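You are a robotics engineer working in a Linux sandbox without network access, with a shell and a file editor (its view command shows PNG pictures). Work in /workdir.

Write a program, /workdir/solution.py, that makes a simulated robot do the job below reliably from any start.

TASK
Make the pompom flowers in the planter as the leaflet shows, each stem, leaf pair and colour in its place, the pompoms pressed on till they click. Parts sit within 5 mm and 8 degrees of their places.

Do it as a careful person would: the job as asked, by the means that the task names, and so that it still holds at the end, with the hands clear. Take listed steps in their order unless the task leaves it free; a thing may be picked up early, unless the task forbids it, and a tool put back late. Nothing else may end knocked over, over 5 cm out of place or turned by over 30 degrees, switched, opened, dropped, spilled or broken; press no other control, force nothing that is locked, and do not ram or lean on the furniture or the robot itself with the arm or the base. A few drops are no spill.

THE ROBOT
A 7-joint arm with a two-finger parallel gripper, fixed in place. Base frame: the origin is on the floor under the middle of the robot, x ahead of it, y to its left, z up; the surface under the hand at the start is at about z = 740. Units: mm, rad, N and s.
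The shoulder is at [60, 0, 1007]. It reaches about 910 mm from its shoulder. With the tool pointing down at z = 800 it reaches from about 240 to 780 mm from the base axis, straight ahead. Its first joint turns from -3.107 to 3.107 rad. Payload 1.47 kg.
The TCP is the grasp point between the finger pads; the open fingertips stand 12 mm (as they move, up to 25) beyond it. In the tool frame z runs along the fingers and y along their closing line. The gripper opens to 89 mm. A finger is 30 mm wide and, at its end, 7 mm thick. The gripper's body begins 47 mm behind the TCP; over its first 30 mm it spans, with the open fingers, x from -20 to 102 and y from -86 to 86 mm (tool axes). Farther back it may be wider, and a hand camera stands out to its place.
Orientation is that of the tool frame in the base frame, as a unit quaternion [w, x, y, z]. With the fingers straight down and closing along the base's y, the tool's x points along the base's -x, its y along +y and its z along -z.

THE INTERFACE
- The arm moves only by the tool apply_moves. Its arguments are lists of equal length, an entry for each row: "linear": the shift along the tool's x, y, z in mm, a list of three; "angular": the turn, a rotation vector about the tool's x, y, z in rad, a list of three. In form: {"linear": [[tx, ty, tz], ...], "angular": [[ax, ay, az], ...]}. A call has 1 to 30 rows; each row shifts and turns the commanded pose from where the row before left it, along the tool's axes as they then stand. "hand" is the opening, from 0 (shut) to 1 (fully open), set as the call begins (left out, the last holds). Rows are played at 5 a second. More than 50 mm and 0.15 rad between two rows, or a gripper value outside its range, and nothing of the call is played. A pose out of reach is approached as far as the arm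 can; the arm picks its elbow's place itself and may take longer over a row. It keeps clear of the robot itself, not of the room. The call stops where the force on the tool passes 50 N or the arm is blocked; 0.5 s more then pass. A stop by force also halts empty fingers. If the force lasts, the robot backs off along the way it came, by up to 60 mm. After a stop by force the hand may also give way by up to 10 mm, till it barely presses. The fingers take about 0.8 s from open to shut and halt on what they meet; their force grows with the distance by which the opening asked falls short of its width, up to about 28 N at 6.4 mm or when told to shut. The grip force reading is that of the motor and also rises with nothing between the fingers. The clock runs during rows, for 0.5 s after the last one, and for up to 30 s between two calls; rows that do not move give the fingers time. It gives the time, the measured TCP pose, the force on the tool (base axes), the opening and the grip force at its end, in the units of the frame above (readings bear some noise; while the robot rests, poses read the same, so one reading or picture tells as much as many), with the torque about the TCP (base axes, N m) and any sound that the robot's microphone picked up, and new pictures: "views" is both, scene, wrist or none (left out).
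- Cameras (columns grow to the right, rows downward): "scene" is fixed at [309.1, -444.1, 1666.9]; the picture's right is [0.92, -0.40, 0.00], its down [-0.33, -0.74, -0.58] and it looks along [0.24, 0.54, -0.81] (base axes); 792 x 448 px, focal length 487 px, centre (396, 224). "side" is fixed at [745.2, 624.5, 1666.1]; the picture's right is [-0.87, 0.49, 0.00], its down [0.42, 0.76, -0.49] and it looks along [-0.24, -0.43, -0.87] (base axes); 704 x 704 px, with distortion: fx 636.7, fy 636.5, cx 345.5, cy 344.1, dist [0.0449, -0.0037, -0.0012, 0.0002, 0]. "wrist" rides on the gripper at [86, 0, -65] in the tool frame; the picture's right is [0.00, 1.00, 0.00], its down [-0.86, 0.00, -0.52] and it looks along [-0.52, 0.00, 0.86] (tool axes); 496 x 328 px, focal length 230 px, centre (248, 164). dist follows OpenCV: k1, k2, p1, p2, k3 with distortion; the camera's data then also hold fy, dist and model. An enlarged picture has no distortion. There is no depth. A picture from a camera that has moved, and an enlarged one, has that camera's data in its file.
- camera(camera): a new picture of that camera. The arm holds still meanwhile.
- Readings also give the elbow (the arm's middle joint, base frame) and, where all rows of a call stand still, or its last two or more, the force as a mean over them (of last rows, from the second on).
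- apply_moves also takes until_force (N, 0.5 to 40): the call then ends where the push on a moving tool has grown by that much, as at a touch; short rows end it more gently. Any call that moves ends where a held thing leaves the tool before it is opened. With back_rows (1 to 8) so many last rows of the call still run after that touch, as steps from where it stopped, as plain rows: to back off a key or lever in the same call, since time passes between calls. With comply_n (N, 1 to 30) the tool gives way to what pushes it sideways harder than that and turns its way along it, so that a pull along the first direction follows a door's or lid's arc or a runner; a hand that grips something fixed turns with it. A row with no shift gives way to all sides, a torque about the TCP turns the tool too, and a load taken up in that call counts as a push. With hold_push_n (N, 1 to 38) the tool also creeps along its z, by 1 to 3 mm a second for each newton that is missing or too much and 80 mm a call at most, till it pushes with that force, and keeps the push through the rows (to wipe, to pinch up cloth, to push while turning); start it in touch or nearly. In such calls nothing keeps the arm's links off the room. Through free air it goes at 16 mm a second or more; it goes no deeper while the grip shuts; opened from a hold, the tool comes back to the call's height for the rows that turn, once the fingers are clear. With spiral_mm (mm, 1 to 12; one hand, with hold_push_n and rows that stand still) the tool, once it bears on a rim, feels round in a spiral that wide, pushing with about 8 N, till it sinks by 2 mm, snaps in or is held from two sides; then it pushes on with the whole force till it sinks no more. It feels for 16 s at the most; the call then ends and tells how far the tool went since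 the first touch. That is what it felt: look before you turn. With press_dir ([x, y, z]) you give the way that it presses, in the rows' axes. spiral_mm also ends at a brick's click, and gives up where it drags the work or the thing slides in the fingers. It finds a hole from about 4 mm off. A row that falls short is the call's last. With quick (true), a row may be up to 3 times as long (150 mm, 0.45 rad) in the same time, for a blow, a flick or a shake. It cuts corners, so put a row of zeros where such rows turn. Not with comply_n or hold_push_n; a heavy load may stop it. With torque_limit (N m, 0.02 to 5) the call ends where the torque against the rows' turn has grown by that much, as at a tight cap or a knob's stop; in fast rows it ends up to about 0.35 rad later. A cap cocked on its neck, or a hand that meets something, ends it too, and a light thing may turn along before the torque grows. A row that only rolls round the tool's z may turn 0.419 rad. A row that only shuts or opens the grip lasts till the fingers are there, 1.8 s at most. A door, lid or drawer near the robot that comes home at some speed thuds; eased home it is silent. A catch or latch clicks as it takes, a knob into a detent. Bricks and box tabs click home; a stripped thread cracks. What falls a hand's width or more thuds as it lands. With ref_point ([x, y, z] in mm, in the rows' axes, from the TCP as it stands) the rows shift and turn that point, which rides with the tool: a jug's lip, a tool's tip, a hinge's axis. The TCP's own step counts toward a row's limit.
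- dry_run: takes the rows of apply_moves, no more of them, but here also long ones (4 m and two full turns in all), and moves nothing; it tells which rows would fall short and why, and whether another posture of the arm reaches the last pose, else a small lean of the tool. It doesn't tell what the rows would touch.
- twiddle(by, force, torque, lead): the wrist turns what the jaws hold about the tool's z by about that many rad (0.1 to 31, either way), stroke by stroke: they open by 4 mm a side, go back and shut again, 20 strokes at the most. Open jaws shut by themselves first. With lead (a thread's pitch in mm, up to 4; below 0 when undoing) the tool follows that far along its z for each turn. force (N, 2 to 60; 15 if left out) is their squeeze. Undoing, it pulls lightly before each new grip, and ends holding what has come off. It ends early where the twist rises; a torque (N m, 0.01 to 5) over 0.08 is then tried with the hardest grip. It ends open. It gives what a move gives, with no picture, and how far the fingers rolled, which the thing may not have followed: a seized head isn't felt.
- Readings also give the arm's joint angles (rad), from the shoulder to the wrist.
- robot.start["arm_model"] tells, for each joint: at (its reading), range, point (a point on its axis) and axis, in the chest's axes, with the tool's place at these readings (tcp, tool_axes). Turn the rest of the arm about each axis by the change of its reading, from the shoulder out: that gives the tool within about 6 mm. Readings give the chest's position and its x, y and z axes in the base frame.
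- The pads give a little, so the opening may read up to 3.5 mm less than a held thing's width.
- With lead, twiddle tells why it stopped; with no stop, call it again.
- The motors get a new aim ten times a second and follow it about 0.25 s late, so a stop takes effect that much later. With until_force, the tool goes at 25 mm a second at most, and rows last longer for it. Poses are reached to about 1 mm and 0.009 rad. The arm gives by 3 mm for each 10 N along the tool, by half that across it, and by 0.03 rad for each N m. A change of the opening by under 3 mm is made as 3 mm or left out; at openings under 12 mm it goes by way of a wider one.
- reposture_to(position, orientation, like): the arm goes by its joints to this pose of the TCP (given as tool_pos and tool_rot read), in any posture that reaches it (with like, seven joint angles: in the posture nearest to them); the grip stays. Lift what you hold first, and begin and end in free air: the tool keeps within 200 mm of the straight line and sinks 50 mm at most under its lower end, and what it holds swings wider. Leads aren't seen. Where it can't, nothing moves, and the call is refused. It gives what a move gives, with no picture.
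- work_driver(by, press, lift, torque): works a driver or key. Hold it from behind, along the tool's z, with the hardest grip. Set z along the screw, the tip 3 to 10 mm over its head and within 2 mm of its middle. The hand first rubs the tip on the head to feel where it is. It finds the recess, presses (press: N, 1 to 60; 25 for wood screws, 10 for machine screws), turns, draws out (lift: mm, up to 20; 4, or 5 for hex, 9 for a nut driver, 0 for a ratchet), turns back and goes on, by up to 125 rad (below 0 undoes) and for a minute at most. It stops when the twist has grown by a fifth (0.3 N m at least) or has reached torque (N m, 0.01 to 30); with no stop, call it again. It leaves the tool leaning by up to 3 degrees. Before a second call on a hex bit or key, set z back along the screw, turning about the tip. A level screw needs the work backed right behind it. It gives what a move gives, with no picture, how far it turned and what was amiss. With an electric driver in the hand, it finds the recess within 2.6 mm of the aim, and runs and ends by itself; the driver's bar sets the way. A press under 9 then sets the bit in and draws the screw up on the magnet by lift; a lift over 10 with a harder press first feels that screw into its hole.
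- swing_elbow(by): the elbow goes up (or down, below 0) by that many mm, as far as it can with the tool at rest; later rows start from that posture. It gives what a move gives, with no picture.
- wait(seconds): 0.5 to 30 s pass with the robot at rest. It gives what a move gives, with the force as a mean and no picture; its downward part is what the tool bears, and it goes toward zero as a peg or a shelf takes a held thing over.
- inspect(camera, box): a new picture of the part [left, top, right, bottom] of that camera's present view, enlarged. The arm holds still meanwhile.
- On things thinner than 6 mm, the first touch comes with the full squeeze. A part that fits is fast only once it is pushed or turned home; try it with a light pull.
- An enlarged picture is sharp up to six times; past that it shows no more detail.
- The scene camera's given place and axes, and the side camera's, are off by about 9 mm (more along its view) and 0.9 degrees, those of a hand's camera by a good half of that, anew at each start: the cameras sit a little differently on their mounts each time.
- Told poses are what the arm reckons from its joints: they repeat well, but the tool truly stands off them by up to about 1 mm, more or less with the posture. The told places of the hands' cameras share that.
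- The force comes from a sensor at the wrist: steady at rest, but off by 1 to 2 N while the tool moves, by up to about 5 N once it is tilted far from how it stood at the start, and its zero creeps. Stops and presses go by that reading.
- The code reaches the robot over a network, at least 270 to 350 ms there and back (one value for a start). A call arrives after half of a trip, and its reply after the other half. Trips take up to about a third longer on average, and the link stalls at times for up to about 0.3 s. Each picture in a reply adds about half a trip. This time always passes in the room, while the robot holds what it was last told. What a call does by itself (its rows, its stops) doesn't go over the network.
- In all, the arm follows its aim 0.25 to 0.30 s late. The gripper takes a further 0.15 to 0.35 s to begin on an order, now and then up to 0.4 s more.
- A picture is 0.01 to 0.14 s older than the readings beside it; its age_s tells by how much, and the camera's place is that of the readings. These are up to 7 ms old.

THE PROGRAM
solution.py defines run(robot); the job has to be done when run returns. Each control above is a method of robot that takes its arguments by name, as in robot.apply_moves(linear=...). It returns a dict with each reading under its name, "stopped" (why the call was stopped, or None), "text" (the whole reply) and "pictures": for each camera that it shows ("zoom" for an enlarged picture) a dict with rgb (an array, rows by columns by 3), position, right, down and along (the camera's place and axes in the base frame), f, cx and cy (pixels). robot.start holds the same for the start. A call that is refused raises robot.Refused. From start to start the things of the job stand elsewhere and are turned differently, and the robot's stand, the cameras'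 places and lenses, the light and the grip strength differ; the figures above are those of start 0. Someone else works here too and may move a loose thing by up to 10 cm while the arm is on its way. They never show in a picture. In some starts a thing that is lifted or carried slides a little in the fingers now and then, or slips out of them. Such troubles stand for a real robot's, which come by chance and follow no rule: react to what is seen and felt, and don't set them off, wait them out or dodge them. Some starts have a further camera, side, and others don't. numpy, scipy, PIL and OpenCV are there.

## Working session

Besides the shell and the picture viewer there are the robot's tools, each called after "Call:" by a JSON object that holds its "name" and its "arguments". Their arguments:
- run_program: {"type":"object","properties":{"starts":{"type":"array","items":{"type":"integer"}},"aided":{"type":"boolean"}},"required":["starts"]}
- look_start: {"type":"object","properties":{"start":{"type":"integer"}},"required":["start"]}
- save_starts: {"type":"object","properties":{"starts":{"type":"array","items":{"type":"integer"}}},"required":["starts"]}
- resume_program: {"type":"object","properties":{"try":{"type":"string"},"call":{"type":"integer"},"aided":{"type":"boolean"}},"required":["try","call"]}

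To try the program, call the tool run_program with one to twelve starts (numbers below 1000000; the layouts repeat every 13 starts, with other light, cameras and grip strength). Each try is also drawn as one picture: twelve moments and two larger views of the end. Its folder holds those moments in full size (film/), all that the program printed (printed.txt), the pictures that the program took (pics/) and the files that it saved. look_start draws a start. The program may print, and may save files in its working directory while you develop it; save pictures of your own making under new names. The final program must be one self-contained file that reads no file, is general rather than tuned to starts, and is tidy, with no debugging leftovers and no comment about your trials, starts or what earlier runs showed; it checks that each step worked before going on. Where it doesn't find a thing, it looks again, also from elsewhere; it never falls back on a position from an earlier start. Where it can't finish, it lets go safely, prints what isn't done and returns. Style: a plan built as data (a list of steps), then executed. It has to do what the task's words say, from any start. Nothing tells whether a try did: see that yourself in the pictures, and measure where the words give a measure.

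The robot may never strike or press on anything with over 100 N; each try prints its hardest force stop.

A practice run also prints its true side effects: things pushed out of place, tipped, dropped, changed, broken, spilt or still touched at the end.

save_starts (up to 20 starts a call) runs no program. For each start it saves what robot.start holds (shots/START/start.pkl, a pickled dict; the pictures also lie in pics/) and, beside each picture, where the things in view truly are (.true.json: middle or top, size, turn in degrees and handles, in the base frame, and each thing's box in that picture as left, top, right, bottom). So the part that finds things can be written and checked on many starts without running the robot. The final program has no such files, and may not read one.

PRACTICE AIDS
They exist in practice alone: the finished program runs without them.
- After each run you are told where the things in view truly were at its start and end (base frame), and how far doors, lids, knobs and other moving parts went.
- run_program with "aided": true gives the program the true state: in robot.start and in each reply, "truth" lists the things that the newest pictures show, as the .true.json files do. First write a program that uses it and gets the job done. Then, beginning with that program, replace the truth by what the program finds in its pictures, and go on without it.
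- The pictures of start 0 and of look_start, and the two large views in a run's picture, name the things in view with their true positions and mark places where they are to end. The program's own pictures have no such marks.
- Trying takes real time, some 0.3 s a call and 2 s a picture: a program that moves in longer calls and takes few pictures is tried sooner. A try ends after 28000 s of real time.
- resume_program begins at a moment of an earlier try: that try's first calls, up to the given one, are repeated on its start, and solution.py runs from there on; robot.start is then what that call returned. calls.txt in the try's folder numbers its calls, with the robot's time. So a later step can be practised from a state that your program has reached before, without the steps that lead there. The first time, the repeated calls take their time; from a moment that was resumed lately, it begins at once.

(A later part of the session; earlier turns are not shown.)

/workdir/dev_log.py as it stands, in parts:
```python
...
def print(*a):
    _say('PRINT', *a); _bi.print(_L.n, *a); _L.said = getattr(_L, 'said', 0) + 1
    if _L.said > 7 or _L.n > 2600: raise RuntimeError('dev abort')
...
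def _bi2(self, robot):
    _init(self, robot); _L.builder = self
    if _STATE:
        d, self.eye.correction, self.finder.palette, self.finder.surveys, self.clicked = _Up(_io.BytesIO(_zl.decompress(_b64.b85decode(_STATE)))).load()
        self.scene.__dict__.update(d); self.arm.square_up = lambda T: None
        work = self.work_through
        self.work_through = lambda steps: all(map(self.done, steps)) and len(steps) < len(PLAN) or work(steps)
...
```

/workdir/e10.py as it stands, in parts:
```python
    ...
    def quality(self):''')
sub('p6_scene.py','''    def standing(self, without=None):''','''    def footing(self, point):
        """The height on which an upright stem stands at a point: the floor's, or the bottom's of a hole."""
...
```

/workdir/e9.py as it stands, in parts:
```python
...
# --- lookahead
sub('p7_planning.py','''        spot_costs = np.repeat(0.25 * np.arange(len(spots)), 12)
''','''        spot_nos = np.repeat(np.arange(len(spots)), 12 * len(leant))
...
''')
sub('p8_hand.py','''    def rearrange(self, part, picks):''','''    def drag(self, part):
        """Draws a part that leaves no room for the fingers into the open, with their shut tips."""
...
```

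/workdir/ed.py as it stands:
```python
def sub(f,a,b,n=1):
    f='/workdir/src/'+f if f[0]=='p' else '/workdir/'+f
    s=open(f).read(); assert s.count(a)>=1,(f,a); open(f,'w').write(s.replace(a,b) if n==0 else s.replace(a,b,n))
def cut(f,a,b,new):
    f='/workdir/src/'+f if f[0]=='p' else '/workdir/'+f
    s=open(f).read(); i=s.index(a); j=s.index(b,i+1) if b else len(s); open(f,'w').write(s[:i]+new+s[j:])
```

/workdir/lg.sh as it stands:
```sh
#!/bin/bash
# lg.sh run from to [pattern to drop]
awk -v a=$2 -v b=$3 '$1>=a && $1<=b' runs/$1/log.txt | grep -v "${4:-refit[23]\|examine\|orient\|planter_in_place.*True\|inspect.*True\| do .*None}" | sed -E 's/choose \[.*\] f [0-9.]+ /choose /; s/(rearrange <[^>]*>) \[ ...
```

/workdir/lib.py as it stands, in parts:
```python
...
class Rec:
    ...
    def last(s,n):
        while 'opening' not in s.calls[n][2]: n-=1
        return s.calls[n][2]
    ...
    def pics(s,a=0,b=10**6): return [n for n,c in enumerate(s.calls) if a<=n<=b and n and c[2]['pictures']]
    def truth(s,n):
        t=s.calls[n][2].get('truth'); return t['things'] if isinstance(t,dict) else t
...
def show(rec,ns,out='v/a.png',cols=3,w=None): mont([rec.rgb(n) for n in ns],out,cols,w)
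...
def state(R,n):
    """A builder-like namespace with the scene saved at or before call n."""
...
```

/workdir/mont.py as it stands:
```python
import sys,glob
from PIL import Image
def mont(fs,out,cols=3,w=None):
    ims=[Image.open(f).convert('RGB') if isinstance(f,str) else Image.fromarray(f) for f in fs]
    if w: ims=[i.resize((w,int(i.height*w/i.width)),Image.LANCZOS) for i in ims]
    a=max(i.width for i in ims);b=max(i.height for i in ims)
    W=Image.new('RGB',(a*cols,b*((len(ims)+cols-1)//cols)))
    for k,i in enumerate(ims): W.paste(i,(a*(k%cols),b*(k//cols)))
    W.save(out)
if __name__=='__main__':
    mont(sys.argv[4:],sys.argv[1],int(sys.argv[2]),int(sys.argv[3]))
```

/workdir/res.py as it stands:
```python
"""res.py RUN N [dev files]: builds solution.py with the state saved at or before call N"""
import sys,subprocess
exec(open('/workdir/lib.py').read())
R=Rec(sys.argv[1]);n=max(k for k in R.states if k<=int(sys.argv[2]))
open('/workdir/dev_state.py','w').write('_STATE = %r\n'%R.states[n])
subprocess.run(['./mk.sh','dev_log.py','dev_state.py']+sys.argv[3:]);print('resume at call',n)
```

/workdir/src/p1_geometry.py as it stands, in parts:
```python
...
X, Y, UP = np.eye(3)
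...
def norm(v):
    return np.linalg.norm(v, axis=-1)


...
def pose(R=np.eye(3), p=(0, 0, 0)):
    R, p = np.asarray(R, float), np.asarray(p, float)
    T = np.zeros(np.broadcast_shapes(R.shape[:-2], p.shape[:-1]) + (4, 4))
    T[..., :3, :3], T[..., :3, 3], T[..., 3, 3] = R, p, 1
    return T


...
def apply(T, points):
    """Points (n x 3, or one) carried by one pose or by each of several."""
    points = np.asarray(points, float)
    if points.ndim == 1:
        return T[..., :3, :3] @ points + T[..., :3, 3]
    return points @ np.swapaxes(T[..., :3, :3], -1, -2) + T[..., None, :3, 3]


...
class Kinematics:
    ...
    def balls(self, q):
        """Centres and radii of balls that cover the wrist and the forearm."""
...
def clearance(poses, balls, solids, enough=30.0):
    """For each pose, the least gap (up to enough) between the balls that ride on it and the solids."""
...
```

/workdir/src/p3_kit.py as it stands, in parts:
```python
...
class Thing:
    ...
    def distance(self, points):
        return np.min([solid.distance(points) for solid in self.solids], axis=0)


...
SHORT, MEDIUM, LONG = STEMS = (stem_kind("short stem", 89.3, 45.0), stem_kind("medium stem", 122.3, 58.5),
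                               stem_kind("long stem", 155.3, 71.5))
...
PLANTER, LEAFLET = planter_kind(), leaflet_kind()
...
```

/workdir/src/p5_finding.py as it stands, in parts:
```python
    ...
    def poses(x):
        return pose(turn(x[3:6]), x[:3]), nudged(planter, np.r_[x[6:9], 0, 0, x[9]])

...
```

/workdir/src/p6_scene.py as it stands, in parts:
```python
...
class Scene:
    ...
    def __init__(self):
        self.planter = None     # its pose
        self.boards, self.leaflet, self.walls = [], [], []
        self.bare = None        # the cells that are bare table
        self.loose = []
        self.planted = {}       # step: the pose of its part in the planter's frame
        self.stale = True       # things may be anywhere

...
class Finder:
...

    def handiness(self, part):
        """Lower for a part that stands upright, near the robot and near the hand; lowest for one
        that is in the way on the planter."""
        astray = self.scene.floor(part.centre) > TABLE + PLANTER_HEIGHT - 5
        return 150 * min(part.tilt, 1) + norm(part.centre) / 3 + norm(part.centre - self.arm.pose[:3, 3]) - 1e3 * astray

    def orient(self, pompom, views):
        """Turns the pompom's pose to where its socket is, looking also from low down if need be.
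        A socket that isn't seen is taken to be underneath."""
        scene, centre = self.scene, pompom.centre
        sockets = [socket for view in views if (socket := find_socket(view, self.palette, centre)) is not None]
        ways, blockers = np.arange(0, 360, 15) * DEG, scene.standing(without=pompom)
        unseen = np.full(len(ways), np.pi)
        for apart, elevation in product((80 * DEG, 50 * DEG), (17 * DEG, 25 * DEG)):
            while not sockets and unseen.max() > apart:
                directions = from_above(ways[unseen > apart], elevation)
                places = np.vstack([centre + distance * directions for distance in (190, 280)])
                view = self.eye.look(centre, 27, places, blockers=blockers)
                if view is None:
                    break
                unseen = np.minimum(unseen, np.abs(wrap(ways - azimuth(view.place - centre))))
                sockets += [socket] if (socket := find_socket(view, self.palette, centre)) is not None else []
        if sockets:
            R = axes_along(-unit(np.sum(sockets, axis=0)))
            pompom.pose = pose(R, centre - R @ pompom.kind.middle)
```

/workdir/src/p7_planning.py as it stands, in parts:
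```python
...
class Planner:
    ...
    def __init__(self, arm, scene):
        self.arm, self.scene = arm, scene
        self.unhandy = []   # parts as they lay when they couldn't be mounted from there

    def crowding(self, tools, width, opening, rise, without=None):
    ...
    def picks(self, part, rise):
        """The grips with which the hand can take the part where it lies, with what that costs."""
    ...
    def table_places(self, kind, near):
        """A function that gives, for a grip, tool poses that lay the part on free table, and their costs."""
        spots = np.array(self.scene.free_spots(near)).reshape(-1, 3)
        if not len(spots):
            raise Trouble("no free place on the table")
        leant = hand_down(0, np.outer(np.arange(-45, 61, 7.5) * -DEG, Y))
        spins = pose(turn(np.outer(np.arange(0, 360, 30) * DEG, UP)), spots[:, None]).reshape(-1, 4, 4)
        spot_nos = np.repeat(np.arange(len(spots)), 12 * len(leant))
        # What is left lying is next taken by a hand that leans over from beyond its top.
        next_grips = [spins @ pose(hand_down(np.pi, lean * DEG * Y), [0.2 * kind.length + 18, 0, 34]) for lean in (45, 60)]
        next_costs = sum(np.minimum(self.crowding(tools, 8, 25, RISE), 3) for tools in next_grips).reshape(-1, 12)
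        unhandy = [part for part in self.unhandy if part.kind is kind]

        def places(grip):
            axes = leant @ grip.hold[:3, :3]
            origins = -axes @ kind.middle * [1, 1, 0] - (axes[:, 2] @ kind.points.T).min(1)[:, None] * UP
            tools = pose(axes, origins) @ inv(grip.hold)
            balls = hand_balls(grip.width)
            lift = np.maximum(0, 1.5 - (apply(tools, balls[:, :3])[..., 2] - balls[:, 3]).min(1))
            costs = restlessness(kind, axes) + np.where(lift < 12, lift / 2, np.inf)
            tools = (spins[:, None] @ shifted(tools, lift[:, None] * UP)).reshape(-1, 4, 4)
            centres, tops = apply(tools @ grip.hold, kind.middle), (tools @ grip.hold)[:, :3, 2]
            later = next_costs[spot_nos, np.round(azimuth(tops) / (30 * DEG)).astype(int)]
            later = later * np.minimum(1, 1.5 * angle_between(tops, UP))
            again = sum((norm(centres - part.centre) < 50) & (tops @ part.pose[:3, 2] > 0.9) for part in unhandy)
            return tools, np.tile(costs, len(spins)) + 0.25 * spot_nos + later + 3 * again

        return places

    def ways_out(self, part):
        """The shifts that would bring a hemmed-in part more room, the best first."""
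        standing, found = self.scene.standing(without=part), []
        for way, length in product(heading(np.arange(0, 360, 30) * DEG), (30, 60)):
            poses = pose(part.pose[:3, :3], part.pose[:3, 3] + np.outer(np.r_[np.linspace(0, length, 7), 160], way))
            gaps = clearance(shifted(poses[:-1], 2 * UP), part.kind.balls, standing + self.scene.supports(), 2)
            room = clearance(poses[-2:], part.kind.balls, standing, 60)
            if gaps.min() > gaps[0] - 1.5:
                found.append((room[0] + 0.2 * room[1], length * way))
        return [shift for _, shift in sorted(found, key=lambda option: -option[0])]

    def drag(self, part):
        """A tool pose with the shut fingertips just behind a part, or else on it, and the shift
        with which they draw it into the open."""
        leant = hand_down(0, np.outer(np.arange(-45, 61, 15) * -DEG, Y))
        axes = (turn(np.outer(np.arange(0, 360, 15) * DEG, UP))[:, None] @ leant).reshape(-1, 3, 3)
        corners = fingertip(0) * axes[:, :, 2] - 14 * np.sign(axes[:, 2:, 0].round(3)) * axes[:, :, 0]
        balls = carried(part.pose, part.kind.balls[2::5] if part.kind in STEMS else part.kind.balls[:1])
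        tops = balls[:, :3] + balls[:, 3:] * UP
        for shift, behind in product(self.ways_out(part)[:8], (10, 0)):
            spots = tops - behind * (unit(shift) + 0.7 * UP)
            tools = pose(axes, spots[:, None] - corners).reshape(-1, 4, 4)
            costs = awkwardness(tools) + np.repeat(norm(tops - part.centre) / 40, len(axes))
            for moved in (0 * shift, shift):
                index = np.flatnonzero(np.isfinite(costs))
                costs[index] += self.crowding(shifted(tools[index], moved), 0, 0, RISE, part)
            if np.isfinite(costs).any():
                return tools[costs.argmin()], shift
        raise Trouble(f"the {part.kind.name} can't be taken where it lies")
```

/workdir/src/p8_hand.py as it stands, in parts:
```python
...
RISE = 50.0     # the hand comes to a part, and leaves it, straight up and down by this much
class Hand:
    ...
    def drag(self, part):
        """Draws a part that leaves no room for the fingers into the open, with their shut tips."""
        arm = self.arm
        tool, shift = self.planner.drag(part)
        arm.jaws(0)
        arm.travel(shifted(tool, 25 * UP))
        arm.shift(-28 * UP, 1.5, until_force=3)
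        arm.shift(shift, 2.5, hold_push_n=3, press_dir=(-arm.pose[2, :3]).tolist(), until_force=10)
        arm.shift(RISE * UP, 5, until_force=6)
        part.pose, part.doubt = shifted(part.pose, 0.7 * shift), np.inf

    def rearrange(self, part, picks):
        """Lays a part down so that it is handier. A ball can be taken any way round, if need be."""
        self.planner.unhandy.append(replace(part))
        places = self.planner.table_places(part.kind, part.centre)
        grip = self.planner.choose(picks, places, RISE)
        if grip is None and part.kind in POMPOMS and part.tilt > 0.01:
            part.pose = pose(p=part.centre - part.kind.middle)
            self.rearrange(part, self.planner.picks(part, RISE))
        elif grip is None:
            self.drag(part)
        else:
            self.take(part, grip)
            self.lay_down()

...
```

Call:
{"name": "run_program", "arguments": {"starts": [140,141,142,143,147,151], "aided": true}}

```text
start 140: the program ran to its end; ended at 2054 s after 903 calls; force stops 0; side effects: none; picture: runs/027_start140/film.png
truly, at the start (base frame, mm): wooden planter middle [567.0, 20.0, 765.0], turned -145.0 degrees; medium stem middle [564.0, 222.0, 807.0], turned -82.0 degrees; leaf pair middle [635.0, 294.0, 756.0], turned 17.0 degrees; long stem middle [730.0, 246.0, 823.0], turned -82.0 degrees; leaf pair middle [622.0, 360.0, 756.0], turned -148.0 degrees; short stem middle [675.0, 238.0, 790.0], turned -82.0 degrees; long stem middle [508.0, 213.0, 823.0], turned -82.0 degrees; leaf pair middle [556.0, 279.0, 756.0], turned 143.0 degrees; medium stem middle [619.0, 230.0, 807.0], turned -82.0 degrees; leaf pair middle [746.0, 327.0, 756.0], turned -27.0 degrees; pompom head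 middle [687.0, -279.0, 766.0], turned 37.0 degrees; pompom head middle [541.0, -275.0, 766.0], turned 103.0 degrees; pompom head middle [462.0, -355.0, 766.0], turned 30.0 degrees; pompom head middle [560.0, -89.0, 761.0], turned -16.0 degrees; pompom head middle [589.0, -367.0, 766.0], turned -165.0 degrees; stem board middle [610.0, 289.0, 754.0], turned -82.0 degrees
truly, at the end (base frame, mm): wooden planter middle [567.0, 20.0, 765.0], turned -145.0 degrees; medium stem middle [669.0, 91.0, 827.0], turned -100.0 degrees; leaf pair middle [465.0, -50.0, 834.0], turned -111.0 degrees; long stem middle [516.0, -15.0, 843.0], turned 124.0 degrees; leaf pair middle [618.0, 55.0, 847.0], turned -180.0 degrees; short stem middle [567.0, 20.0, 810.0], turned -111.0 degrees; long stem middle [618.0, 55.0, 843.0], turned -101.0 degrees; leaf pair middle [669.0, 91.0, 834.0], turned -112.0 degrees; medium stem middle [465.0, -50.0, 827.0], turned -100.0 degrees; leaf pair middle [516.0, -15.0, 847.0], turned 180.0 degrees; pompom head middle [669.0, 91.0, 895.0], turned 72.0 degrees; pompom head middle [618.0, 55.0, 928.0], turned -172.0 degrees; pompom head middle [567.0, 20.0, 862.0], turned 74.0 degrees; pompom head middle [516.0, -15.0, 928.0], turned 60.0 degrees; pompom head middle [465.0, -50.0, 895.0], turned -70.0 degrees
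216 long stem at hole 4: stopped on the way: dropped on purpose
308 long stem at hole 4: the fingers missed the long stem
903 All five flowers are built.
turns 2 calls 903 pics 283 sim 2053 real 1140 cpu 91

start 141: the program ran to its end; ended at 3990 s after 1721 calls; force stops 0; side effects: none; picture: runs/027_start141/film.png
truly, at the start (base frame, mm): wooden planter middle [564.0, 19.0, 765.0], turned -174.0 degrees; medium stem middle [550.0, 307.0, 807.0], turned -90.0 degrees; leaf pair middle [563.0, 237.0, 749.0], turned -178.0 degrees; long stem middle [718.0, 307.0, 823.0], turned -90.0 degrees; leaf pair middle [764.0, 402.0, 750.0], turned 71.0 degrees; short stem middle [662.0, 307.0, 790.0], turned -90.0 degrees; long stem middle [494.0, 306.0, 823.0], turned -90.0 degrees; leaf pair middle [565.0, 492.0, 749.0], turned -154.0 degrees; medium stem middle [606.0, 307.0, 807.0], turned -90.0 degrees; leaf pair middle [474.0, 422.0, 756.0], turned 101.0 degrees; pompom head middle [405.0, -368.0, 760.0], turned -157.0 degrees; pompom head middle [694.0, -214.0, 766.0], turned -94.0 degrees; pompom head middle [518.0, -144.0, 766.0], turned 170.0 degrees; pompom head middle [619.0, -226.0, 766.0], turned 27.0 degrees; pompom head middle [699.0, -132.0, 766.0], turned 175.0 degrees; stem board middle [606.0, 367.0, 754.0], turned -90.0 degrees
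truly, at the end (base frame, mm): wooden planter middle [564.0, 19.0, 765.0], turned -174.0 degrees; medium stem middle [441.0, 5.0, 827.0], turned -131.0 degrees; leaf pair middle [441.0, 5.0, 834.0], turned -142.0 degrees; long stem middle [503.0, 12.0, 843.0], turned 49.0 degrees; leaf pair middle [626.0, 26.0, 847.0], turned 151.0 degrees; short stem middle [564.0, 18.0, 810.0], turned -27.0 degrees; long stem middle [626.0, 26.0, 843.0], turned -131.0 degrees; leaf pair middle [503.0, 12.0, 847.0], turned 151.0 degrees; medium stem middle [688.0, 33.0, 827.0], turned -83.0 degrees; leaf pair middle [688.0, 33.0, 834.0], turned 41.0 degrees; pompom head middle [688.0, 33.0, 895.0], turned 110.0 degrees; pompom head middle [626.0, 26.0, 928.0], turned -48.0 degrees; pompom head middle [564.0, 18.0, 862.0], turned -179.0 degrees; pompom head middle [503.0, 12.0, 928.0], turned 48.0 degrees; pompom head middle [441.0, 5.0, 895.0], turned 162.0 degrees
85 short stem at hole 3: stopped on the way: dropped on purpose
214 short stem at hole 3: stopped on the way: stopped in row 4: the held thing left the tool; the commanded pose is now the measured one
307 short stem at hole 3: the short stem doesn't come up: stopped in row 11: the held thing left the tool; the commanded pose is now the measured one
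439 medium stem at hole 1: stopped on the way: dropped on purpose
669 long stem at hole 4: stopped on the way: dropped on purpose
1416 red pompom at hole 4: stopped on the way: dropped on purpose
1576 red pompom at hole 4: the red pompom isn't seen in the fingers
1721 All five flowers are built.
turns 3 calls 1721 pics 611 sim 3990 real 2147 cpu 211

start 142: the program ran to its end; ended at 2330 s after 1098 calls; force stops 0; side effects: none; picture: runs/027_start142/film.png
truly, at the start (base frame, mm): wooden planter middle [582.0, 30.0, 765.0], turned 154.0 degrees; medium stem middle [550.0, 202.0, 807.0], turned -89.0 degrees; leaf pair middle [519.0, 272.0, 756.0], turned -107.0 degrees; long stem middle [718.0, 204.0, 823.0], turned -89.0 degrees; leaf pair middle [671.0, 332.0, 756.0], turned 103.0 degrees; short stem middle [662.0, 203.0, 790.0], turned -89.0 degrees; long stem middle [494.0, 202.0, 823.0], turned -89.0 degrees; leaf pair middle [678.0, 273.0, 756.0], turned 174.0 degrees; medium stem middle [606.0, 203.0, 807.0], turned -89.0 degrees; leaf pair middle [493.0, 366.0, 756.0], turned -172.0 degrees; pompom head middle [626.0, -433.0, 766.0], turned 12.0 degrees; pompom head middle [492.0, -246.0, 766.0], turned 153.0 degrees; pompom head middle [686.0, -319.0, 766.0], turned -83.0 degrees; pompom head middle [749.0, -319.0, 766.0], turned -89.0 degrees; pompom head middle [561.0, -546.0, 761.0], turned -156.0 degrees; stem board middle [605.0, 263.0, 754.0], turned -89.0 degrees
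truly, at the end (base frame, mm): wooden planter middle [618.0, 26.0, 765.0], turned 149.0 degrees; medium stem middle [533.0, 129.0, 747.0], turned -109.0 degrees; leaf pair middle [525.0, 273.0, 756.0], turned -107.0 degrees; long stem middle [724.0, 206.0, 823.0], turned -89.0 degrees; leaf pair middle [677.0, 334.0, 756.0], turned 104.0 degrees; short stem middle [618.0, 26.0, 810.0], turned 98.0 degrees; long stem middle [500.0, 202.0, 823.0], turned -89.0 degrees; leaf pair middle [684.0, 275.0, 756.0], turned 174.0 degrees; medium stem middle [511.0, 89.0, 827.0], turned -87.0 degrees; leaf pair middle [498.0, 366.0, 756.0], turned -172.0 degrees; pompom head middle [626.0, -433.0, 766.0], turned 12.0 degrees; pompom head middle [492.0, -246.0, 766.0], turned 153.0 degrees; pompom head middle [686.0, -319.0, 766.0], turned -83.0 degrees; pompom head middle [749.0, -319.0, 766.0], turned -89.0 degrees; pompom head middle [561.0, -546.0, 761.0], turned -156.0 degrees; stem board middle [611.0, 264.0, 754.0], turned -89.0 degrees
85 short stem at hole 3: stopped on the way: dropped on purpose
238 medium stem at hole 1: stopped on the way: dropped on purpose
539 medium stem at hole 5: the medium stem can't be taken where it lies
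617 medium stem at hole 5: the medium stem can't be taken where it lies
689 medium stem at hole 5: the medium stem can't be taken where it lies
772 medium stem at hole 5: the medium stem can't be taken where it lies
851 medium stem at hole 5: the medium stem can't be taken where it lies
924 medium stem at hole 5: the medium stem can't be taken where it lies
1014 medium stem at hole 5: the medium stem can't be taken where it lies
1098 medium stem at hole 5: the medium stem can't be taken where it lies
dev abort
turns 0 calls 1098 pics 560 sim 2330 real 1234 cpu 184

start 143: the program ran to its end; ended at 3246 s after 1479 calls; force stops 0; side effects: none; picture: runs/027_start143/film.png
truly, at the start (base frame, mm): wooden planter middle [526.0, 86.0, 765.0], turned 122.0 degrees; medium stem middle [562.0, 318.0, 807.0], turned -94.0 degrees; leaf pair middle [743.0, 449.0, 756.0], turned 7.0 degrees; long stem middle [729.0, 307.0, 823.0], turned -94.0 degrees; leaf pair middle [692.0, 345.0, 756.0], turned -2.0 degrees; short stem middle [673.0, 311.0, 790.0], turned -94.0 degrees; long stem middle [506.0, 322.0, 823.0], turned -94.0 degrees; leaf pair middle [665.0, 451.0, 756.0], turned -125.0 degrees; medium stem middle [618.0, 314.0, 807.0], turned -94.0 degrees; leaf pair middle [532.0, 476.0, 756.0], turned 65.0 degrees; pompom head middle [628.0, -302.0, 766.0], turned -179.0 degrees; pompom head middle [493.0, -206.0, 766.0], turned -6.0 degrees; pompom head middle [570.0, -257.0, 766.0], turned 18.0 degrees; pompom head middle [663.0, -204.0, 766.0], turned 95.0 degrees; pompom head middle [707.0, -302.0, 766.0], turned -151.0 degrees; pompom board middle [575.0, -263.0, 750.0], turned -60.0 degrees
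truly, at the end (base frame, mm): wooden planter middle [525.0, 86.0, 765.0], turned 122.0 degrees; medium stem middle [591.0, -19.0, 827.0], turned 39.0 degrees; leaf pair middle [492.0, 139.0, 847.0], turned -94.0 degrees; long stem middle [492.0, 139.0, 843.0], turned -84.0 degrees; leaf pair middle [459.0, 191.0, 834.0], turned 158.0 degrees; short stem middle [525.0, 86.0, 810.0], turned -156.0 degrees; long stem middle [558.0, 33.0, 843.0], turned 32.0 degrees; leaf pair middle [591.0, -19.0, 834.0], turned -21.0 degrees; medium stem middle [459.0, 191.0, 827.0], turned -100.0 degrees; leaf pair middle [558.0, 34.0, 847.0], turned 88.0 degrees; pompom head middle [459.0, 191.0, 895.0], turned 179.0 degrees; pompom head middle [492.0, 139.0, 928.0], turned 46.0 degrees; pompom head middle [525.0, 86.0, 862.0], turned 40.0 degrees; pompom head middle [558.0, 33.0, 928.0], turned 117.0 degrees; pompom head middle [591.0, -19.0, 895.0], turned -59.0 degrees
82 short stem at hole 3: stopped on the way: dropped on purpose
222 medium stem at hole 1: stopped on the way: dropped on purpose
400 long stem at hole 2: stopped on the way: dropped on purpose
569 leaf pair at hole 1: stopped on the way: dropped on purpose
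815 leaf pair at hole 4: the fingers missed the leaf pair
1014 yellow pompom at hole 1: stopped on the way: dropped on purpose
1174 yellow pompom at hole 1: the yellow pompom doesn't go on
1479 All five flowers are built.
turns 2 calls 1479 pics 518 sim 3246 real 1859 cpu 166

start 147: the program ran to its end; ended at 3631 s after 1634 calls; force stops 0; side effects: none; picture: runs/027_start147/film.png
truly, at the start (base frame, mm): wooden planter middle [493.0, -163.0, 765.0], turned -176.0 degrees; medium stem middle [570.0, 104.0, 807.0], turned -70.0 degrees; leaf pair middle [469.0, 264.0, 749.0], turned 26.0 degrees; long stem middle [728.0, 160.0, 823.0], turned -70.0 degrees; leaf pair middle [716.0, 263.0, 756.0], turned -84.0 degrees; short stem middle [675.0, 142.0, 790.0], turned -70.0 degrees; long stem middle [517.0, 86.0, 823.0], turned -70.0 degrees; leaf pair middle [572.0, 38.0, 749.0], turned -163.0 degrees; medium stem middle [623.0, 123.0, 807.0], turned -70.0 degrees; leaf pair middle [633.0, 269.0, 756.0], turned 121.0 degrees; pompom head middle [611.0, -338.0, 766.0], turned -163.0 degrees; pompom head middle [502.0, -388.0, 766.0], turned -166.0 degrees; pompom head middle [604.0, -413.0, 766.0], turned 174.0 degrees; pompom head middle [491.0, -631.0, 761.0], turned 175.0 degrees; pompom head middle [692.0, -417.0, 766.0], turned 133.0 degrees; pompom board middle [613.0, -421.0, 750.0], turned -93.0 degrees
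truly, at the end (base frame, mm): wooden planter middle [493.0, -163.0, 765.0], turned -176.0 degrees; medium stem middle [370.0, -173.0, 827.0], turned -83.0 degrees; leaf pair middle [432.0, -168.0, 847.0], turned 149.0 degrees; long stem middle [432.0, -168.0, 843.0], turned -110.0 degrees; leaf pair middle [555.0, -159.0, 847.0], turned 149.0 degrees; short stem middle [493.0, -164.0, 810.0], turned 170.0 degrees; long stem middle [555.0, -159.0, 843.0], turned -87.0 degrees; leaf pair middle [370.0, -173.0, 834.0], turned -140.0 degrees; medium stem middle [617.0, -154.0, 827.0], turned 117.0 degrees; leaf pair middle [617.0, -154.0, 834.0], turned 38.0 degrees; pompom head middle [617.0, -154.0, 895.0], turned -159.0 degrees; pompom head middle [555.0, -159.0, 928.0], turned -172.0 degrees; pompom head middle [493.0, -164.0, 862.0], turned -172.0 degrees; pompom head middle [432.0, -168.0, 928.0], turned 46.0 degrees; pompom head middle [370.0, -173.0, 895.0], turned 139.0 degrees
94 short stem at hole 3: stopped on the way: dropped on purpose
235 medium stem at hole 1: stopped on the way: dropped on purpose
339 medium stem at hole 1: stopped on the way: dropped on purpose
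486 medium stem at hole 5: the fingers missed the medium stem
885 leaf pair at hole 4: stopped on the way: stopped in row 17: the held thing left the tool; the commanded pose is now the measured one
1207 orange pompom at hole 5: stopped on the way: dropped on purpose
1488 red pompom at hole 4: the red pompom doesn't go on
1634 All five flowers are built.
turns 2 calls 1634 pics 576 sim 3631 real 2027 cpu 184

start 151: the program ran to its end; ended at 4282 s after 1837 calls; force stops 0; side effects: none; picture: runs/027_start151/film.png
truly, at the start (base frame, mm): wooden planter middle [552.0, 70.0, 765.0], turned -56.0 degrees; medium stem middle [548.0, 301.0, 807.0], turned -87.0 degrees; leaf pair middle [703.0, 463.0, 756.0], turned -123.0 degrees; long stem middle [716.0, 308.0, 823.0], turned -87.0 degrees; leaf pair middle [623.0, 435.0, 756.0], turned 15.0 degrees; short stem middle [660.0, 306.0, 790.0], turned -87.0 degrees; long stem middle [493.0, 298.0, 823.0], turned -87.0 degrees; leaf pair middle [582.0, 370.0, 756.0], turned 122.0 degrees; medium stem middle [604.0, 303.0, 807.0], turned -87.0 degrees; leaf pair middle [516.0, 433.0, 756.0], turned 94.0 degrees; pompom head middle [730.0, -73.0, 761.0], turned -166.0 degrees; pompom head middle [603.0, -271.0, 766.0], turned 142.0 degrees; pompom head middle [542.0, -106.0, 761.0], turned -135.0 degrees; pompom head middle [374.0, -349.0, 761.0], turned 157.0 degrees; pompom head middle [555.0, -463.0, 761.0], turned 112.0 degrees; stem board middle [602.0, 363.0, 754.0], turned -87.0 degrees
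truly, at the end (base frame, mm): wooden planter middle [549.0, 69.0, 765.0], turned -55.0 degrees; medium stem middle [620.0, -33.0, 827.0], turned -144.0 degrees; leaf pair middle [585.0, 17.0, 847.0], turned 91.0 degrees; long stem middle [585.0, 18.0, 843.0], turned -124.0 degrees; leaf pair middle [513.0, 119.0, 847.0], turned 89.0 degrees; short stem middle [549.0, 69.0, 810.0], turned -134.0 degrees; long stem middle [513.0, 119.0, 843.0], turned -103.0 degrees; leaf pair middle [478.0, 170.0, 834.0], turned -18.0 degrees; medium stem middle [478.0, 170.0, 827.0], turned 151.0 degrees; leaf pair middle [620.0, -33.0, 834.0], turned -20.0 degrees; pompom head middle [478.0, 170.0, 895.0], turned -90.0 degrees; pompom head middle [513.0, 119.0, 928.0], turned -164.0 degrees; pompom head middle [549.0, 69.0, 862.0], turned -161.0 degrees; pompom head middle [585.0, 18.0, 928.0], turned -159.0 degrees; pompom head middle [620.0, -33.0, 895.0], turned -152.0 degrees
93 short stem at hole 3: stopped on the way: dropped on purpose
242 medium stem at hole 1: stopped on the way: dropped on purpose
351 medium stem at hole 1: stopped on the way: dropped on purpose
871 blue pompom at hole 3: stopped on the way: dropped on purpose
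972 blue pompom at hole 3: stopped on the way: stopped in row 10: the held thing left the tool; the commanded pose is now the measured one
1298 orange pompom at hole 5: the orange pompom doesn't go on
1449 orange pompom at hole 5: the orange pompom doesn't go on
1837 All five flowers are built.
turns 4 calls 1837 pics 610 sim 4281 real 2390 cpu 218
```

```bash
cd /workdir; ./lg.sh 027_start142 238 620 "refit\|examine\|orient\|inspect\|planter_in" | cut -c1-200 | head -70
```

```text
 238 519 PRINT medium stem at hole 1: stopped on the way: dropped on purpose
 244 528 free -> None (from 238)
 278 586 check_row -> None (from 272)
 320 685 survey -> None (from 244, cpu 13.0)
 320 685 == advance medium stem@-2 
 326 698 locate medium stem -> <medium stem [605. 203.3 807.2] tilt 0.0 err[-0. 0.3 0.2] tilt 0> (from 320, cpu 1.5)
 326 698 choose -> <grip w8 o25 cost 2.0 at [ 0. -0. 114.1] axis [ 0. -0. -100.]> (from 326)
 337 724 take <medium stem [605. 203.3 807.2] tilt 0.0 err[ -0. 0.3 -49.8] tilt 0> <grip w8 o25 cost 2.0 at [ 0. -0. 114.1] axis [ 0. -0. -100.]> -> None (from 326)
 342 735 aim medium stem@-2 V342 -> [[469.4 85.3 790. ] [0. 0. 1.]] (from 342)
 346 745 ! [470.9 84.9 880.4] F [0.4, -0.7, 0.3] op 7.9 touch
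 346 745 lower [469.4 85.3 790. ] [0. 0. 1.] 24.00 -> [24.41 True] (from 342)
 350 752 == advance medium stem@2 
 356 764 locate medium stem -> <medium stem [500.8 128.3 747.5] tilt 94.4 err[-0.2 1.3 0.5] tilt 94> (from 350, cpu 1.0)
 356 764 choose -> None (from 356)
 356 764 choose -> None (from 356)
 356 764 drag <medium stem [500.8 128.3 747.5] tilt 94.4 err[-0.2 1.3 0.5] tilt 94> -> [[468.3 162.9 783. ] [60. 0. 0.]] (from 356)
 361 784 ! [468.2 162.4 783.4] F [0.7, -0.6, 1.0] op 0.0 touch
 363 793 rearrange <medium stem [542.8 128.3 747.5] tilt 94.4 err[24.8 -4.7 0.5] tilt 94> -> None (from 356)
 406 874 check_row -> None (from 400)
 430 931 survey -> None (from 369, cpu 9.8)
 436 944 locate medium stem -> <medium stem [518.1 133. 748.2] tilt 95.0 err[ 0.1 -0. 1.2] tilt 94> (from 363, cpu 11.9)
 436 944 choose -> None (from 436)
 436 944 choose -> None (from 436)
 436 944 drag <medium stem [518.1 133. 748.2] tilt 95.0 err[ 0.1 -0. 1.2] tilt 94> -> [[475. 160.4 784.1] [60. 0. 0.]] (from 436)
 441 965 ! [476.5 159.9 783.1] F [1.2, -1.6, 0.1] op 0.0 touch
 443 973 rearrange <medium stem [560.1 133. 748.2] tilt 95.0 err[27.1 4. 1.2] tilt 94> -> None (from 436)
 491 1060 check_row -> None (from 485)
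 533 1156 survey -> None (from 449, cpu 13.7)
 539 1170 locate medium stem -> <medium stem [533. 129.9 747.3] tilt 94.2 err[0. 0.9 0.3] tilt 94> (from 443, cpu 15.2)
 539 1170 choose -> None (from 539)
 539 1170 choose -> None (from 539)
 539 1170 drag <medium stem [533. 129.9 747.3] tilt 94.2 err[0. 0.9 0.3] tilt 94> RAISED Trouble("the medium stem can't be taken where it lies")
 539 1170 rearrange <medium stem [533. 129.9 747.3] tilt 94.2 err[0. 0.9 0.3] tilt 94> RAISED Trouble("the medium stem can't be taken where it lies")
 539 1170 PRINT medium stem at hole 5: the medium stem can't be taken where it lies
 545 1182 free -> None (from 539)
 580 1246 check_row -> None (from 574)
 611 1320 survey -> None (from 545, cpu 9.9)
 611 1320 == advance medium stem@2 
 617 1334 locate medium stem -> <medium stem [532.9 130. 747.2] tilt 94.1 err[-0.1 1. 0.2] tilt 94> (from 611)
 617 1334 choose -> None (from 617)
 617 1334 choose -> None (from 617)
 617 1334 drag <medium stem [532.9 130. 747.2] tilt 94.1 err[-0.1 1. 0.2] tilt 94> RAISED Trouble("the medium stem can't be taken where it lies")
 617 1334 rearrange <medium stem [532.9 130. 747.2] tilt 94.1 err[-0.1 1. 0.2] tilt 94> RAISED Trouble("the medium stem can't be taken where it lies")
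 617 1334 PRINT medium stem at hole 5: the medium stem can't be taken where it lies
```

View /workdir/runs/027_start142/film.png

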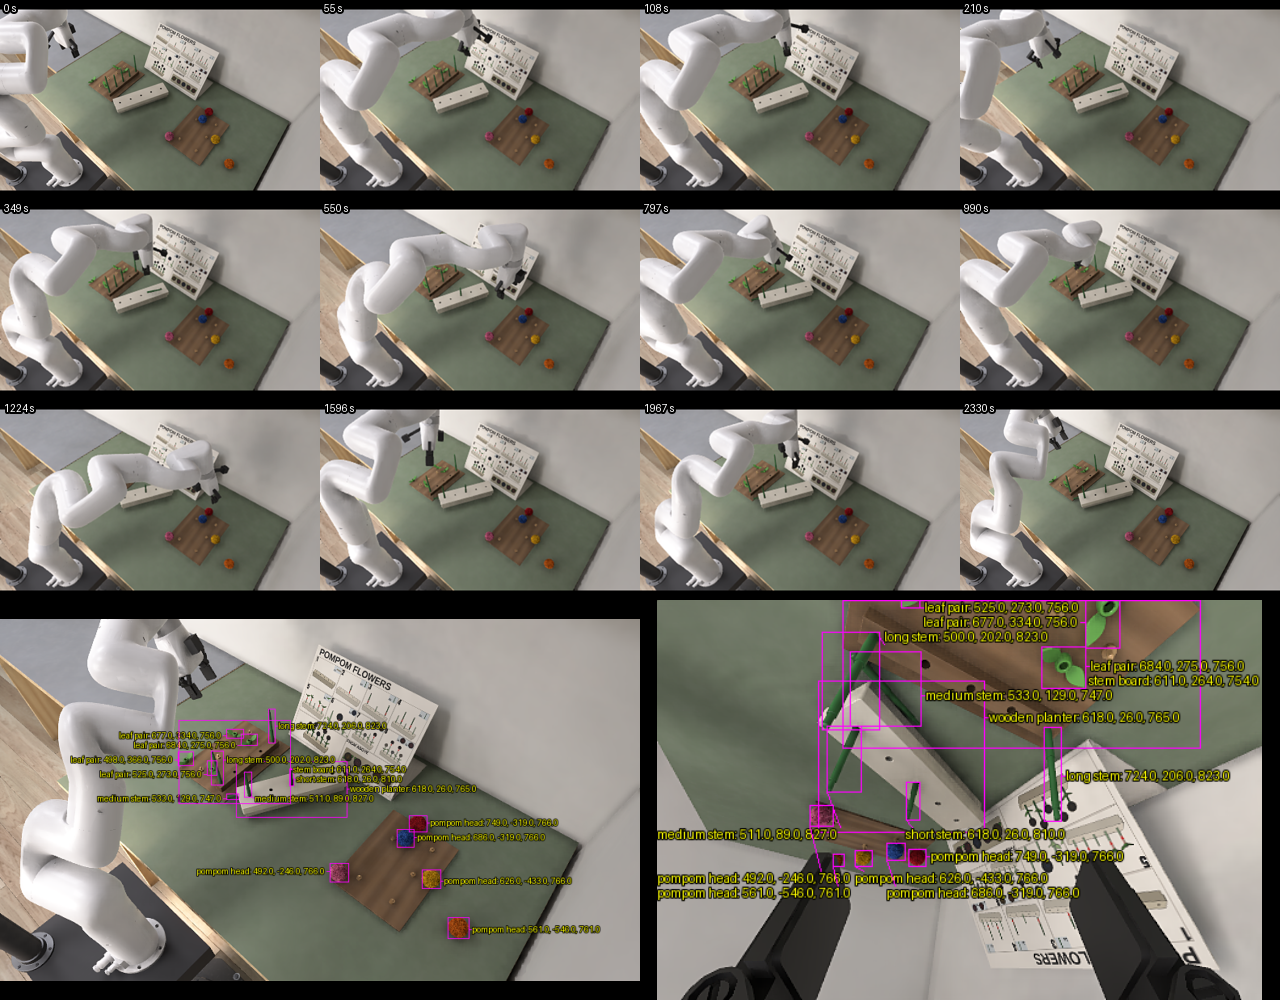

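```bash
cd /workdir; cat > t62.py <<'E'
exec(open('lib.py').read())
R=Rec('027_start142');b=state(R,350);sc=b.scene;pl=b.planner
part=[p for p in sc.loose if p.kind is MEDIUM and p.tilt>1][0]
print(part.centre,part.pose[:3,2],part.pose[:3,3],sc.planter[:3,3])
for s in pl.ways_out(part): print(s)
tool,shift=pl.drag(part);print(tool,shift)
for n in (356,361,362,363,369,436,441,442,443,449):
    r=R.last(n);print(n,r['tool_pos'],r['wrist_force'],r['stopped'],[ (t['centre'],t['yaw']) for t in (R.truth(n) or []) if 'planter' in t['name']])
show(R,[n for n in R.pics(351,356)]+R.pics(364,369)[:3],cols=3,w=520)
E
python t62.py 2>&1 | tail -40 | cut -c1-250
```

```text
[501.14 128.22 747.62] [ 0.78 -0.62 -0.08] [453.53 166.31 752.41] [581.11  31.58 790.  ]
[60.  0.  0.]
[-15.    25.98   0.  ]
[30.  0.  0.]
[-51.96  30.     0.  ]
[-30.    51.96   0.  ]
[-25.98  15.     0.  ]
[25.98 15.    0.  ]
[ 0. 30.  0.]
[15.   25.98  0.  ]
[[ -0.25  -0.97   0.07 468.59]
 [ -0.93   0.26   0.25 162.76]
 [ -0.26   0.    -0.97 783.14]
 [  0.     0.     0.     1.  ]] [60.  0.  0.]
356 [389.5, 200.7, 985.2] [0.3, -0.9, 0.1] None [([582.0, 30.0, 765.0], 154.0)]
361 [468.2, 162.4, 783.4] [0.7, -0.6, 1.0] stopped in row 19: the force on the tool changed by as much as was asked; the commanded pose now lies on the row's line, as far along as the tool got [([582.0, 30.0, 765.0], 154.0)]
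362 [525.3, 162.9, 777.6] [-5.4, 1.2, 2.3] None [([615.0, 25.0, 765.0], 150.0)]
363 [529.1, 162.8, 828.2] [0.2, -0.7, 0.5] None [([618.0, 26.0, 765.0], 149.0)]
369 [493.9, 319.6, 986.0] [-0.1, -0.4, 0.5] None [([618.0, 26.0, 765.0], 149.0)]
436 [531.0, 65.3, 998.0] [0.6, -2.2, -0.3] None [([618.0, 26.0, 765.0], 149.0)]
441 [476.5, 159.9, 783.1] [1.2, -1.6, 0.1] stopped in row 19: the force on the tool changed by as much as was asked; the commanded pose now lies on the row's line, as far along as the tool got [([618.0, 26.0, 765.0], 149.0)]
442 [536.4, 160.8, 773.6] [-1.5, -1.9, 3.7] None [([618.0, 26.0, 765.0], 149.0)]
443 [536.3, 160.8, 822.0] [0.4, -1.1, -0.6] None [([618.0, 26.0, 765.0], 149.0)]
449 [539.0, 132.3, 988.3] [1.0, -1.3, 0.0] None [([618.0, 26.0, 765.0], 149.0)]
```

View /workdir/v/a.png

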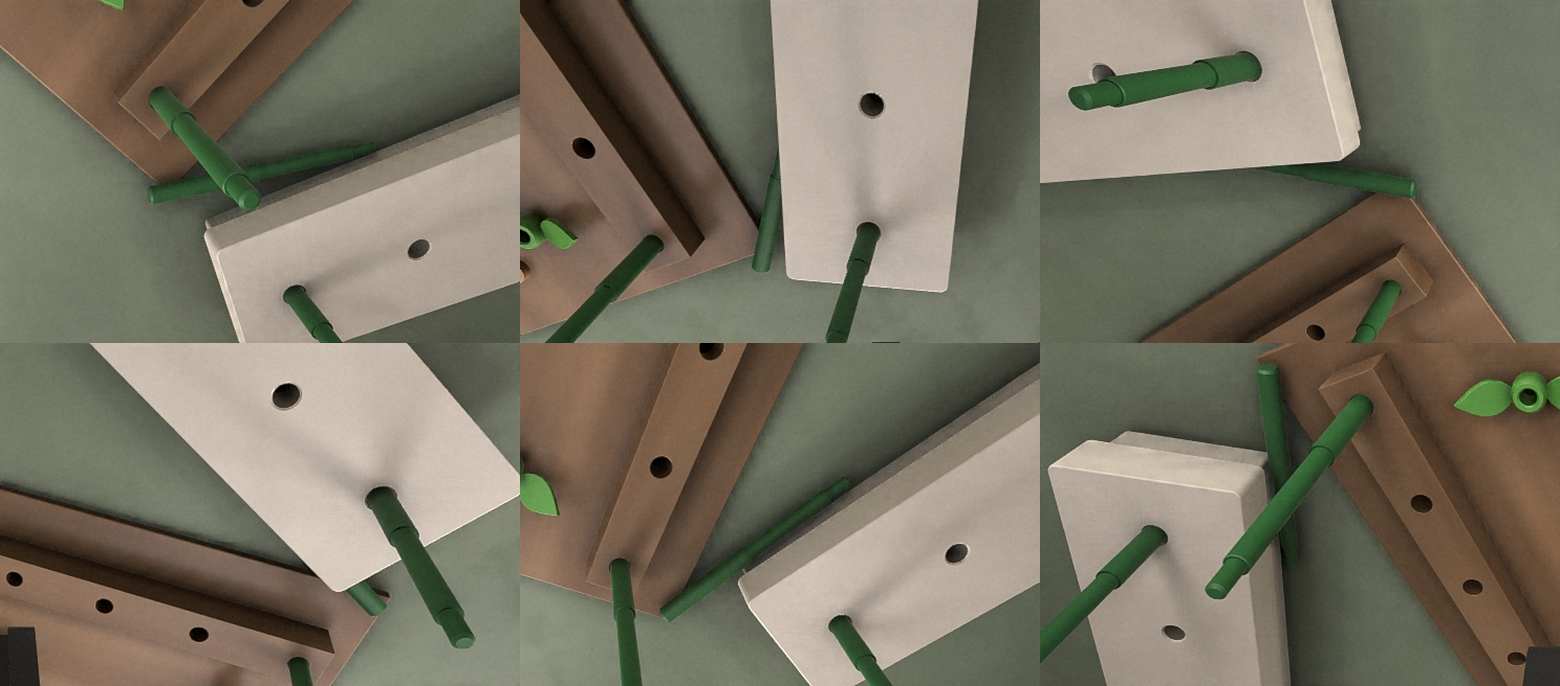

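```bash
cd /workdir; cat > e1.py <<'E'
from ed import *
sub('p7_planning.py',"""        self.unhandy = []   # parts as they lay when they couldn't be mounted from there
""","")
sub('p7_planning.py',"for part in self.unhandy if","for part in self.scene.unhandy if")
sub('p8_hand.py',"self.planner.unhandy.append","self.scene.unhandy.append")
sub('p6_scene.py',"""        self.loose = []
        self.planted""","""        self.loose = []
        self.unhandy = []       # parts as they lay when they couldn't be mounted from there
        self.planted""")
cut('p6_scene.py',"    def handiness","    def orient",'''    def handiness(self, part):
        """Lower for a part that stands upright, near the robot and near the hand. One that is by the planter
        comes first, before the flowers hem it in; one that couldn't be taken comes last."""
        scene = self.scene
        urgent = Thing(PLANTER, scene.planter).distance(part.centre) < 70
        stuck = any(norm(part.centre - other.centre) < 8 for other in scene.unhandy)
        way = norm(part.centre) / 3 + norm(part.centre - self.arm.pose[:3, 3])
        return way + 150 * min(part.tilt, 1) - 1000 * urgent + 2000 * stuck

''')
sub('p7_planning.py',"""            for moved in (0 * shift, shift):
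""","""            for moved in np.linspace(0 * shift, shift, 6):
""")
sub('p8_hand.py',"until_force=10)\n        arm.shift(RISE * UP, 5, until_force=6)\n        part.pose","until_force=7)\n        arm.shift(RISE * UP, 5, until_force=6)\n        part.pose")
E
python e1.py; cat > t62.py <<'E'
exec(open('lib.py').read())
R=Rec('027_start142')
for n in (320,350,620):
  b=state(R,n);sc=b.scene;pl=b.planner
  part=[p for p in sc.loose if p.kind is MEDIUM and p.tilt>1][0]
  print(n,part.centre,part.pose[:3,2],part.pose[:3,3],sc.planter[:3,3],len(pl.picks(part,RISE)))
  print(pl.ways_out(part))
  try: tool,shift=pl.drag(part);print(tool[:3],shift)
  except Trouble as e: print(e)
E
python t62.py 2>&1 | tail -40 | cut -c1-250
```

```text
320 [501.14 128.22 747.62] [ 0.78 -0.62 -0.08] [453.53 166.31 752.41] [581.11  31.58 790.  ] 0
[array([60.,  0.,  0.]), array([-15.  ,  25.98,   0.  ]), array([30.,  0.,  0.]), array([-51.96,  30.  ,   0.  ]), array([-30.  ,  51.96,   0.  ]), array([-25.98,  15.  ,   0.  ]), array([25.98, 15.  ,  0.  ]), array([ 0., 30.,  0.]), array([15.  , 2
[[ -0.48  -0.87   0.13 470.33]
 [ -0.84   0.5    0.22 162.04]
 [ -0.26   0.    -0.97 783.14]] [60.  0.  0.]
350 [501.14 128.22 747.62] [ 0.78 -0.62 -0.08] [453.53 166.31 752.41] [581.11  31.58 790.  ] 0
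[array([60.,  0.,  0.]), array([-15.  ,  25.98,   0.  ]), array([30.,  0.,  0.]), array([-51.96,  30.  ,   0.  ]), array([-30.  ,  51.96,   0.  ]), array([-25.98,  15.  ,   0.  ]), array([25.98, 15.  ,  0.  ]), array([ 0., 30.,  0.]), array([15.  , 2
[[  0.35  -0.71   0.61 461.81]
 [ -0.35  -0.71  -0.61 157.01]
 [  0.87   0.    -0.5  773.34]] [-15.    25.98   0.  ]
620 [533.15 129.82 749.55] [ 0.85 -0.52 -0.11] [481.42 161.72 756.31] [616.82  27.75 790.  ] 0
[array([60.,  0.,  0.]), array([30.,  0.,  0.]), array([-15.  ,  25.98,   0.  ]), array([25.98, 15.  ,  0.  ]), array([-25.98,  15.  ,   0.  ]), array([-51.96,  30.  ,   0.  ]), array([15.  , 25.98,  0.  ]), array([ 51.96, -30.  ,   0.  ]), array([ 2
the medium stem can't be taken where it lies
```

```bash
cd /workdir; cat > e1.py <<'E'
from ed import *
sub('p7_planning.py',"""            room = clearance(poses[-2:], part.kind.balls, standing, 60)
""","""            ends = apply(poses[-2:], part.kind.balls[:, :3])
            room = np.min([solid.distance(ends) for solid in standing], axis=0).clip(0, 100).mean(1)
""")
sub('p7_planning.py',"room[0] + 0.2 * room[1]","room[0] + 0.3 * room[1]")
E
python e1.py; python t62.py 2>&1 | tail -40 | cut -c1-250; sed -i 's/self.scene.__dict__.update(d);/self.scene.__dict__.update(d); self.scene.unhandy = list(d.get("unhandy", []));/' dev_log.py; python res.py 027_start142 320
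```

```text
320 [501.14 128.22 747.62] [ 0.78 -0.62 -0.08] [453.53 166.31 752.41] [581.11  31.58 790.  ] 0
[array([-51.96,  30.  ,   0.  ]), array([60.,  0.,  0.]), array([-30.  ,  51.96,   0.  ]), array([-25.98,  15.  ,   0.  ]), array([-15.  ,  25.98,   0.  ]), array([30.,  0.,  0.]), array([15.  , 25.98,  0.  ]), array([25.98, 15.  ,  0.  ]), array([ 0
[[  0.35  -0.71   0.61 465.47]
 [ -0.35  -0.71  -0.61 160.67]
 [  0.87   0.    -0.5  773.34]] [-51.96  30.     0.  ]
350 [501.14 128.22 747.62] [ 0.78 -0.62 -0.08] [453.53 166.31 752.41] [581.11  31.58 790.  ] 0
[array([-51.96,  30.  ,   0.  ]), array([60.,  0.,  0.]), array([-30.  ,  51.96,   0.  ]), array([-25.98,  15.  ,   0.  ]), array([-15.  ,  25.98,   0.  ]), array([30.,  0.,  0.]), array([15.  , 25.98,  0.  ]), array([25.98, 15.  ,  0.  ]), array([ 0
[[  0.35  -0.71   0.61 465.47]
 [ -0.35  -0.71  -0.61 160.67]
 [  0.87   0.    -0.5  773.34]] [-51.96  30.     0.  ]
620 [533.15 129.82 749.55] [ 0.85 -0.52 -0.11] [481.42 161.72 756.31] [616.82  27.75 790.  ] 0
[array([60.,  0.,  0.]), array([-51.96,  30.  ,   0.  ]), array([-25.98,  15.  ,   0.  ]), array([30.,  0.,  0.]), array([-15.  ,  25.98,   0.  ]), array([15.  , 25.98,  0.  ]), array([25.98, 15.  ,  0.  ]), array([ 51.96, -30.  ,   0.  ]), array([ 2
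the medium stem can't be taken where it lies
resume at call 320
```

Call:
{"name": "resume_program", "arguments": {"try": "027_start142", "call": 320, "aided": true}}

```text
start 142: the program ran to its end; ended at 3338 s after 1108 calls; force stops 0; side effects: none; picture: runs/028_start142/film.png
truly, at the start (base frame, mm): wooden planter middle [582.0, 30.0, 765.0], turned 154.0 degrees; medium stem middle [550.0, 202.0, 807.0], turned -89.0 degrees; leaf pair middle [519.0, 272.0, 756.0], turned -107.0 degrees; long stem middle [718.0, 204.0, 823.0], turned -89.0 degrees; leaf pair middle [671.0, 332.0, 756.0], turned 103.0 degrees; short stem middle [662.0, 203.0, 790.0], turned -89.0 degrees; long stem middle [494.0, 202.0, 823.0], turned -89.0 degrees; leaf pair middle [678.0, 273.0, 756.0], turned 174.0 degrees; medium stem middle [606.0, 203.0, 807.0], turned -89.0 degrees; leaf pair middle [493.0, 366.0, 756.0], turned -172.0 degrees; pompom head middle [626.0, -433.0, 766.0], turned 12.0 degrees; pompom head middle [492.0, -246.0, 766.0], turned 153.0 degrees; pompom head middle [686.0, -319.0, 766.0], turned -83.0 degrees; pompom head middle [749.0, -319.0, 766.0], turned -89.0 degrees; pompom head middle [561.0, -546.0, 761.0], turned -156.0 degrees; stem board middle [605.0, 263.0, 754.0], turned -89.0 degrees
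truly, at the end (base frame, mm): wooden planter middle [582.0, 30.0, 765.0], turned 154.0 degrees; medium stem middle [470.0, 84.0, 827.0], turned -160.0 degrees; leaf pair middle [470.0, 84.0, 834.0], turned 9.0 degrees; long stem middle [638.0, 3.0, 843.0], turned -94.0 degrees; leaf pair middle [638.0, 4.0, 847.0], turned 120.0 degrees; short stem middle [581.0, 30.0, 810.0], turned 104.0 degrees; long stem middle [526.0, 57.0, 843.0], turned -116.0 degrees; leaf pair middle [526.0, 57.0, 847.0], turned 121.0 degrees; medium stem middle [693.0, -23.0, 827.0], turned -112.0 degrees; leaf pair middle [693.0, -23.0, 834.0], turned -168.0 degrees; pompom head middle [470.0, 84.0, 895.0], turned 3.0 degrees; pompom head middle [526.0, 57.0, 928.0], turned -172.0 degrees; pompom head middle [581.0, 30.0, 862.0], turned -42.0 degrees; pompom head middle [638.0, 4.0, 928.0], turned 169.0 degrees; pompom head middle [693.0, -23.0, 895.0], turned -95.0 degrees
490 leaf pair at hole 4: stopped on the way: stopped in row 4: the held thing left the tool; the commanded pose is now the measured one
804 orange pompom at hole 5: the orange pompom doesn't go on
1108 All five flowers are built.
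turns 3 calls 1108 pics 358 sim 3337 real 1624 cpu 142
```

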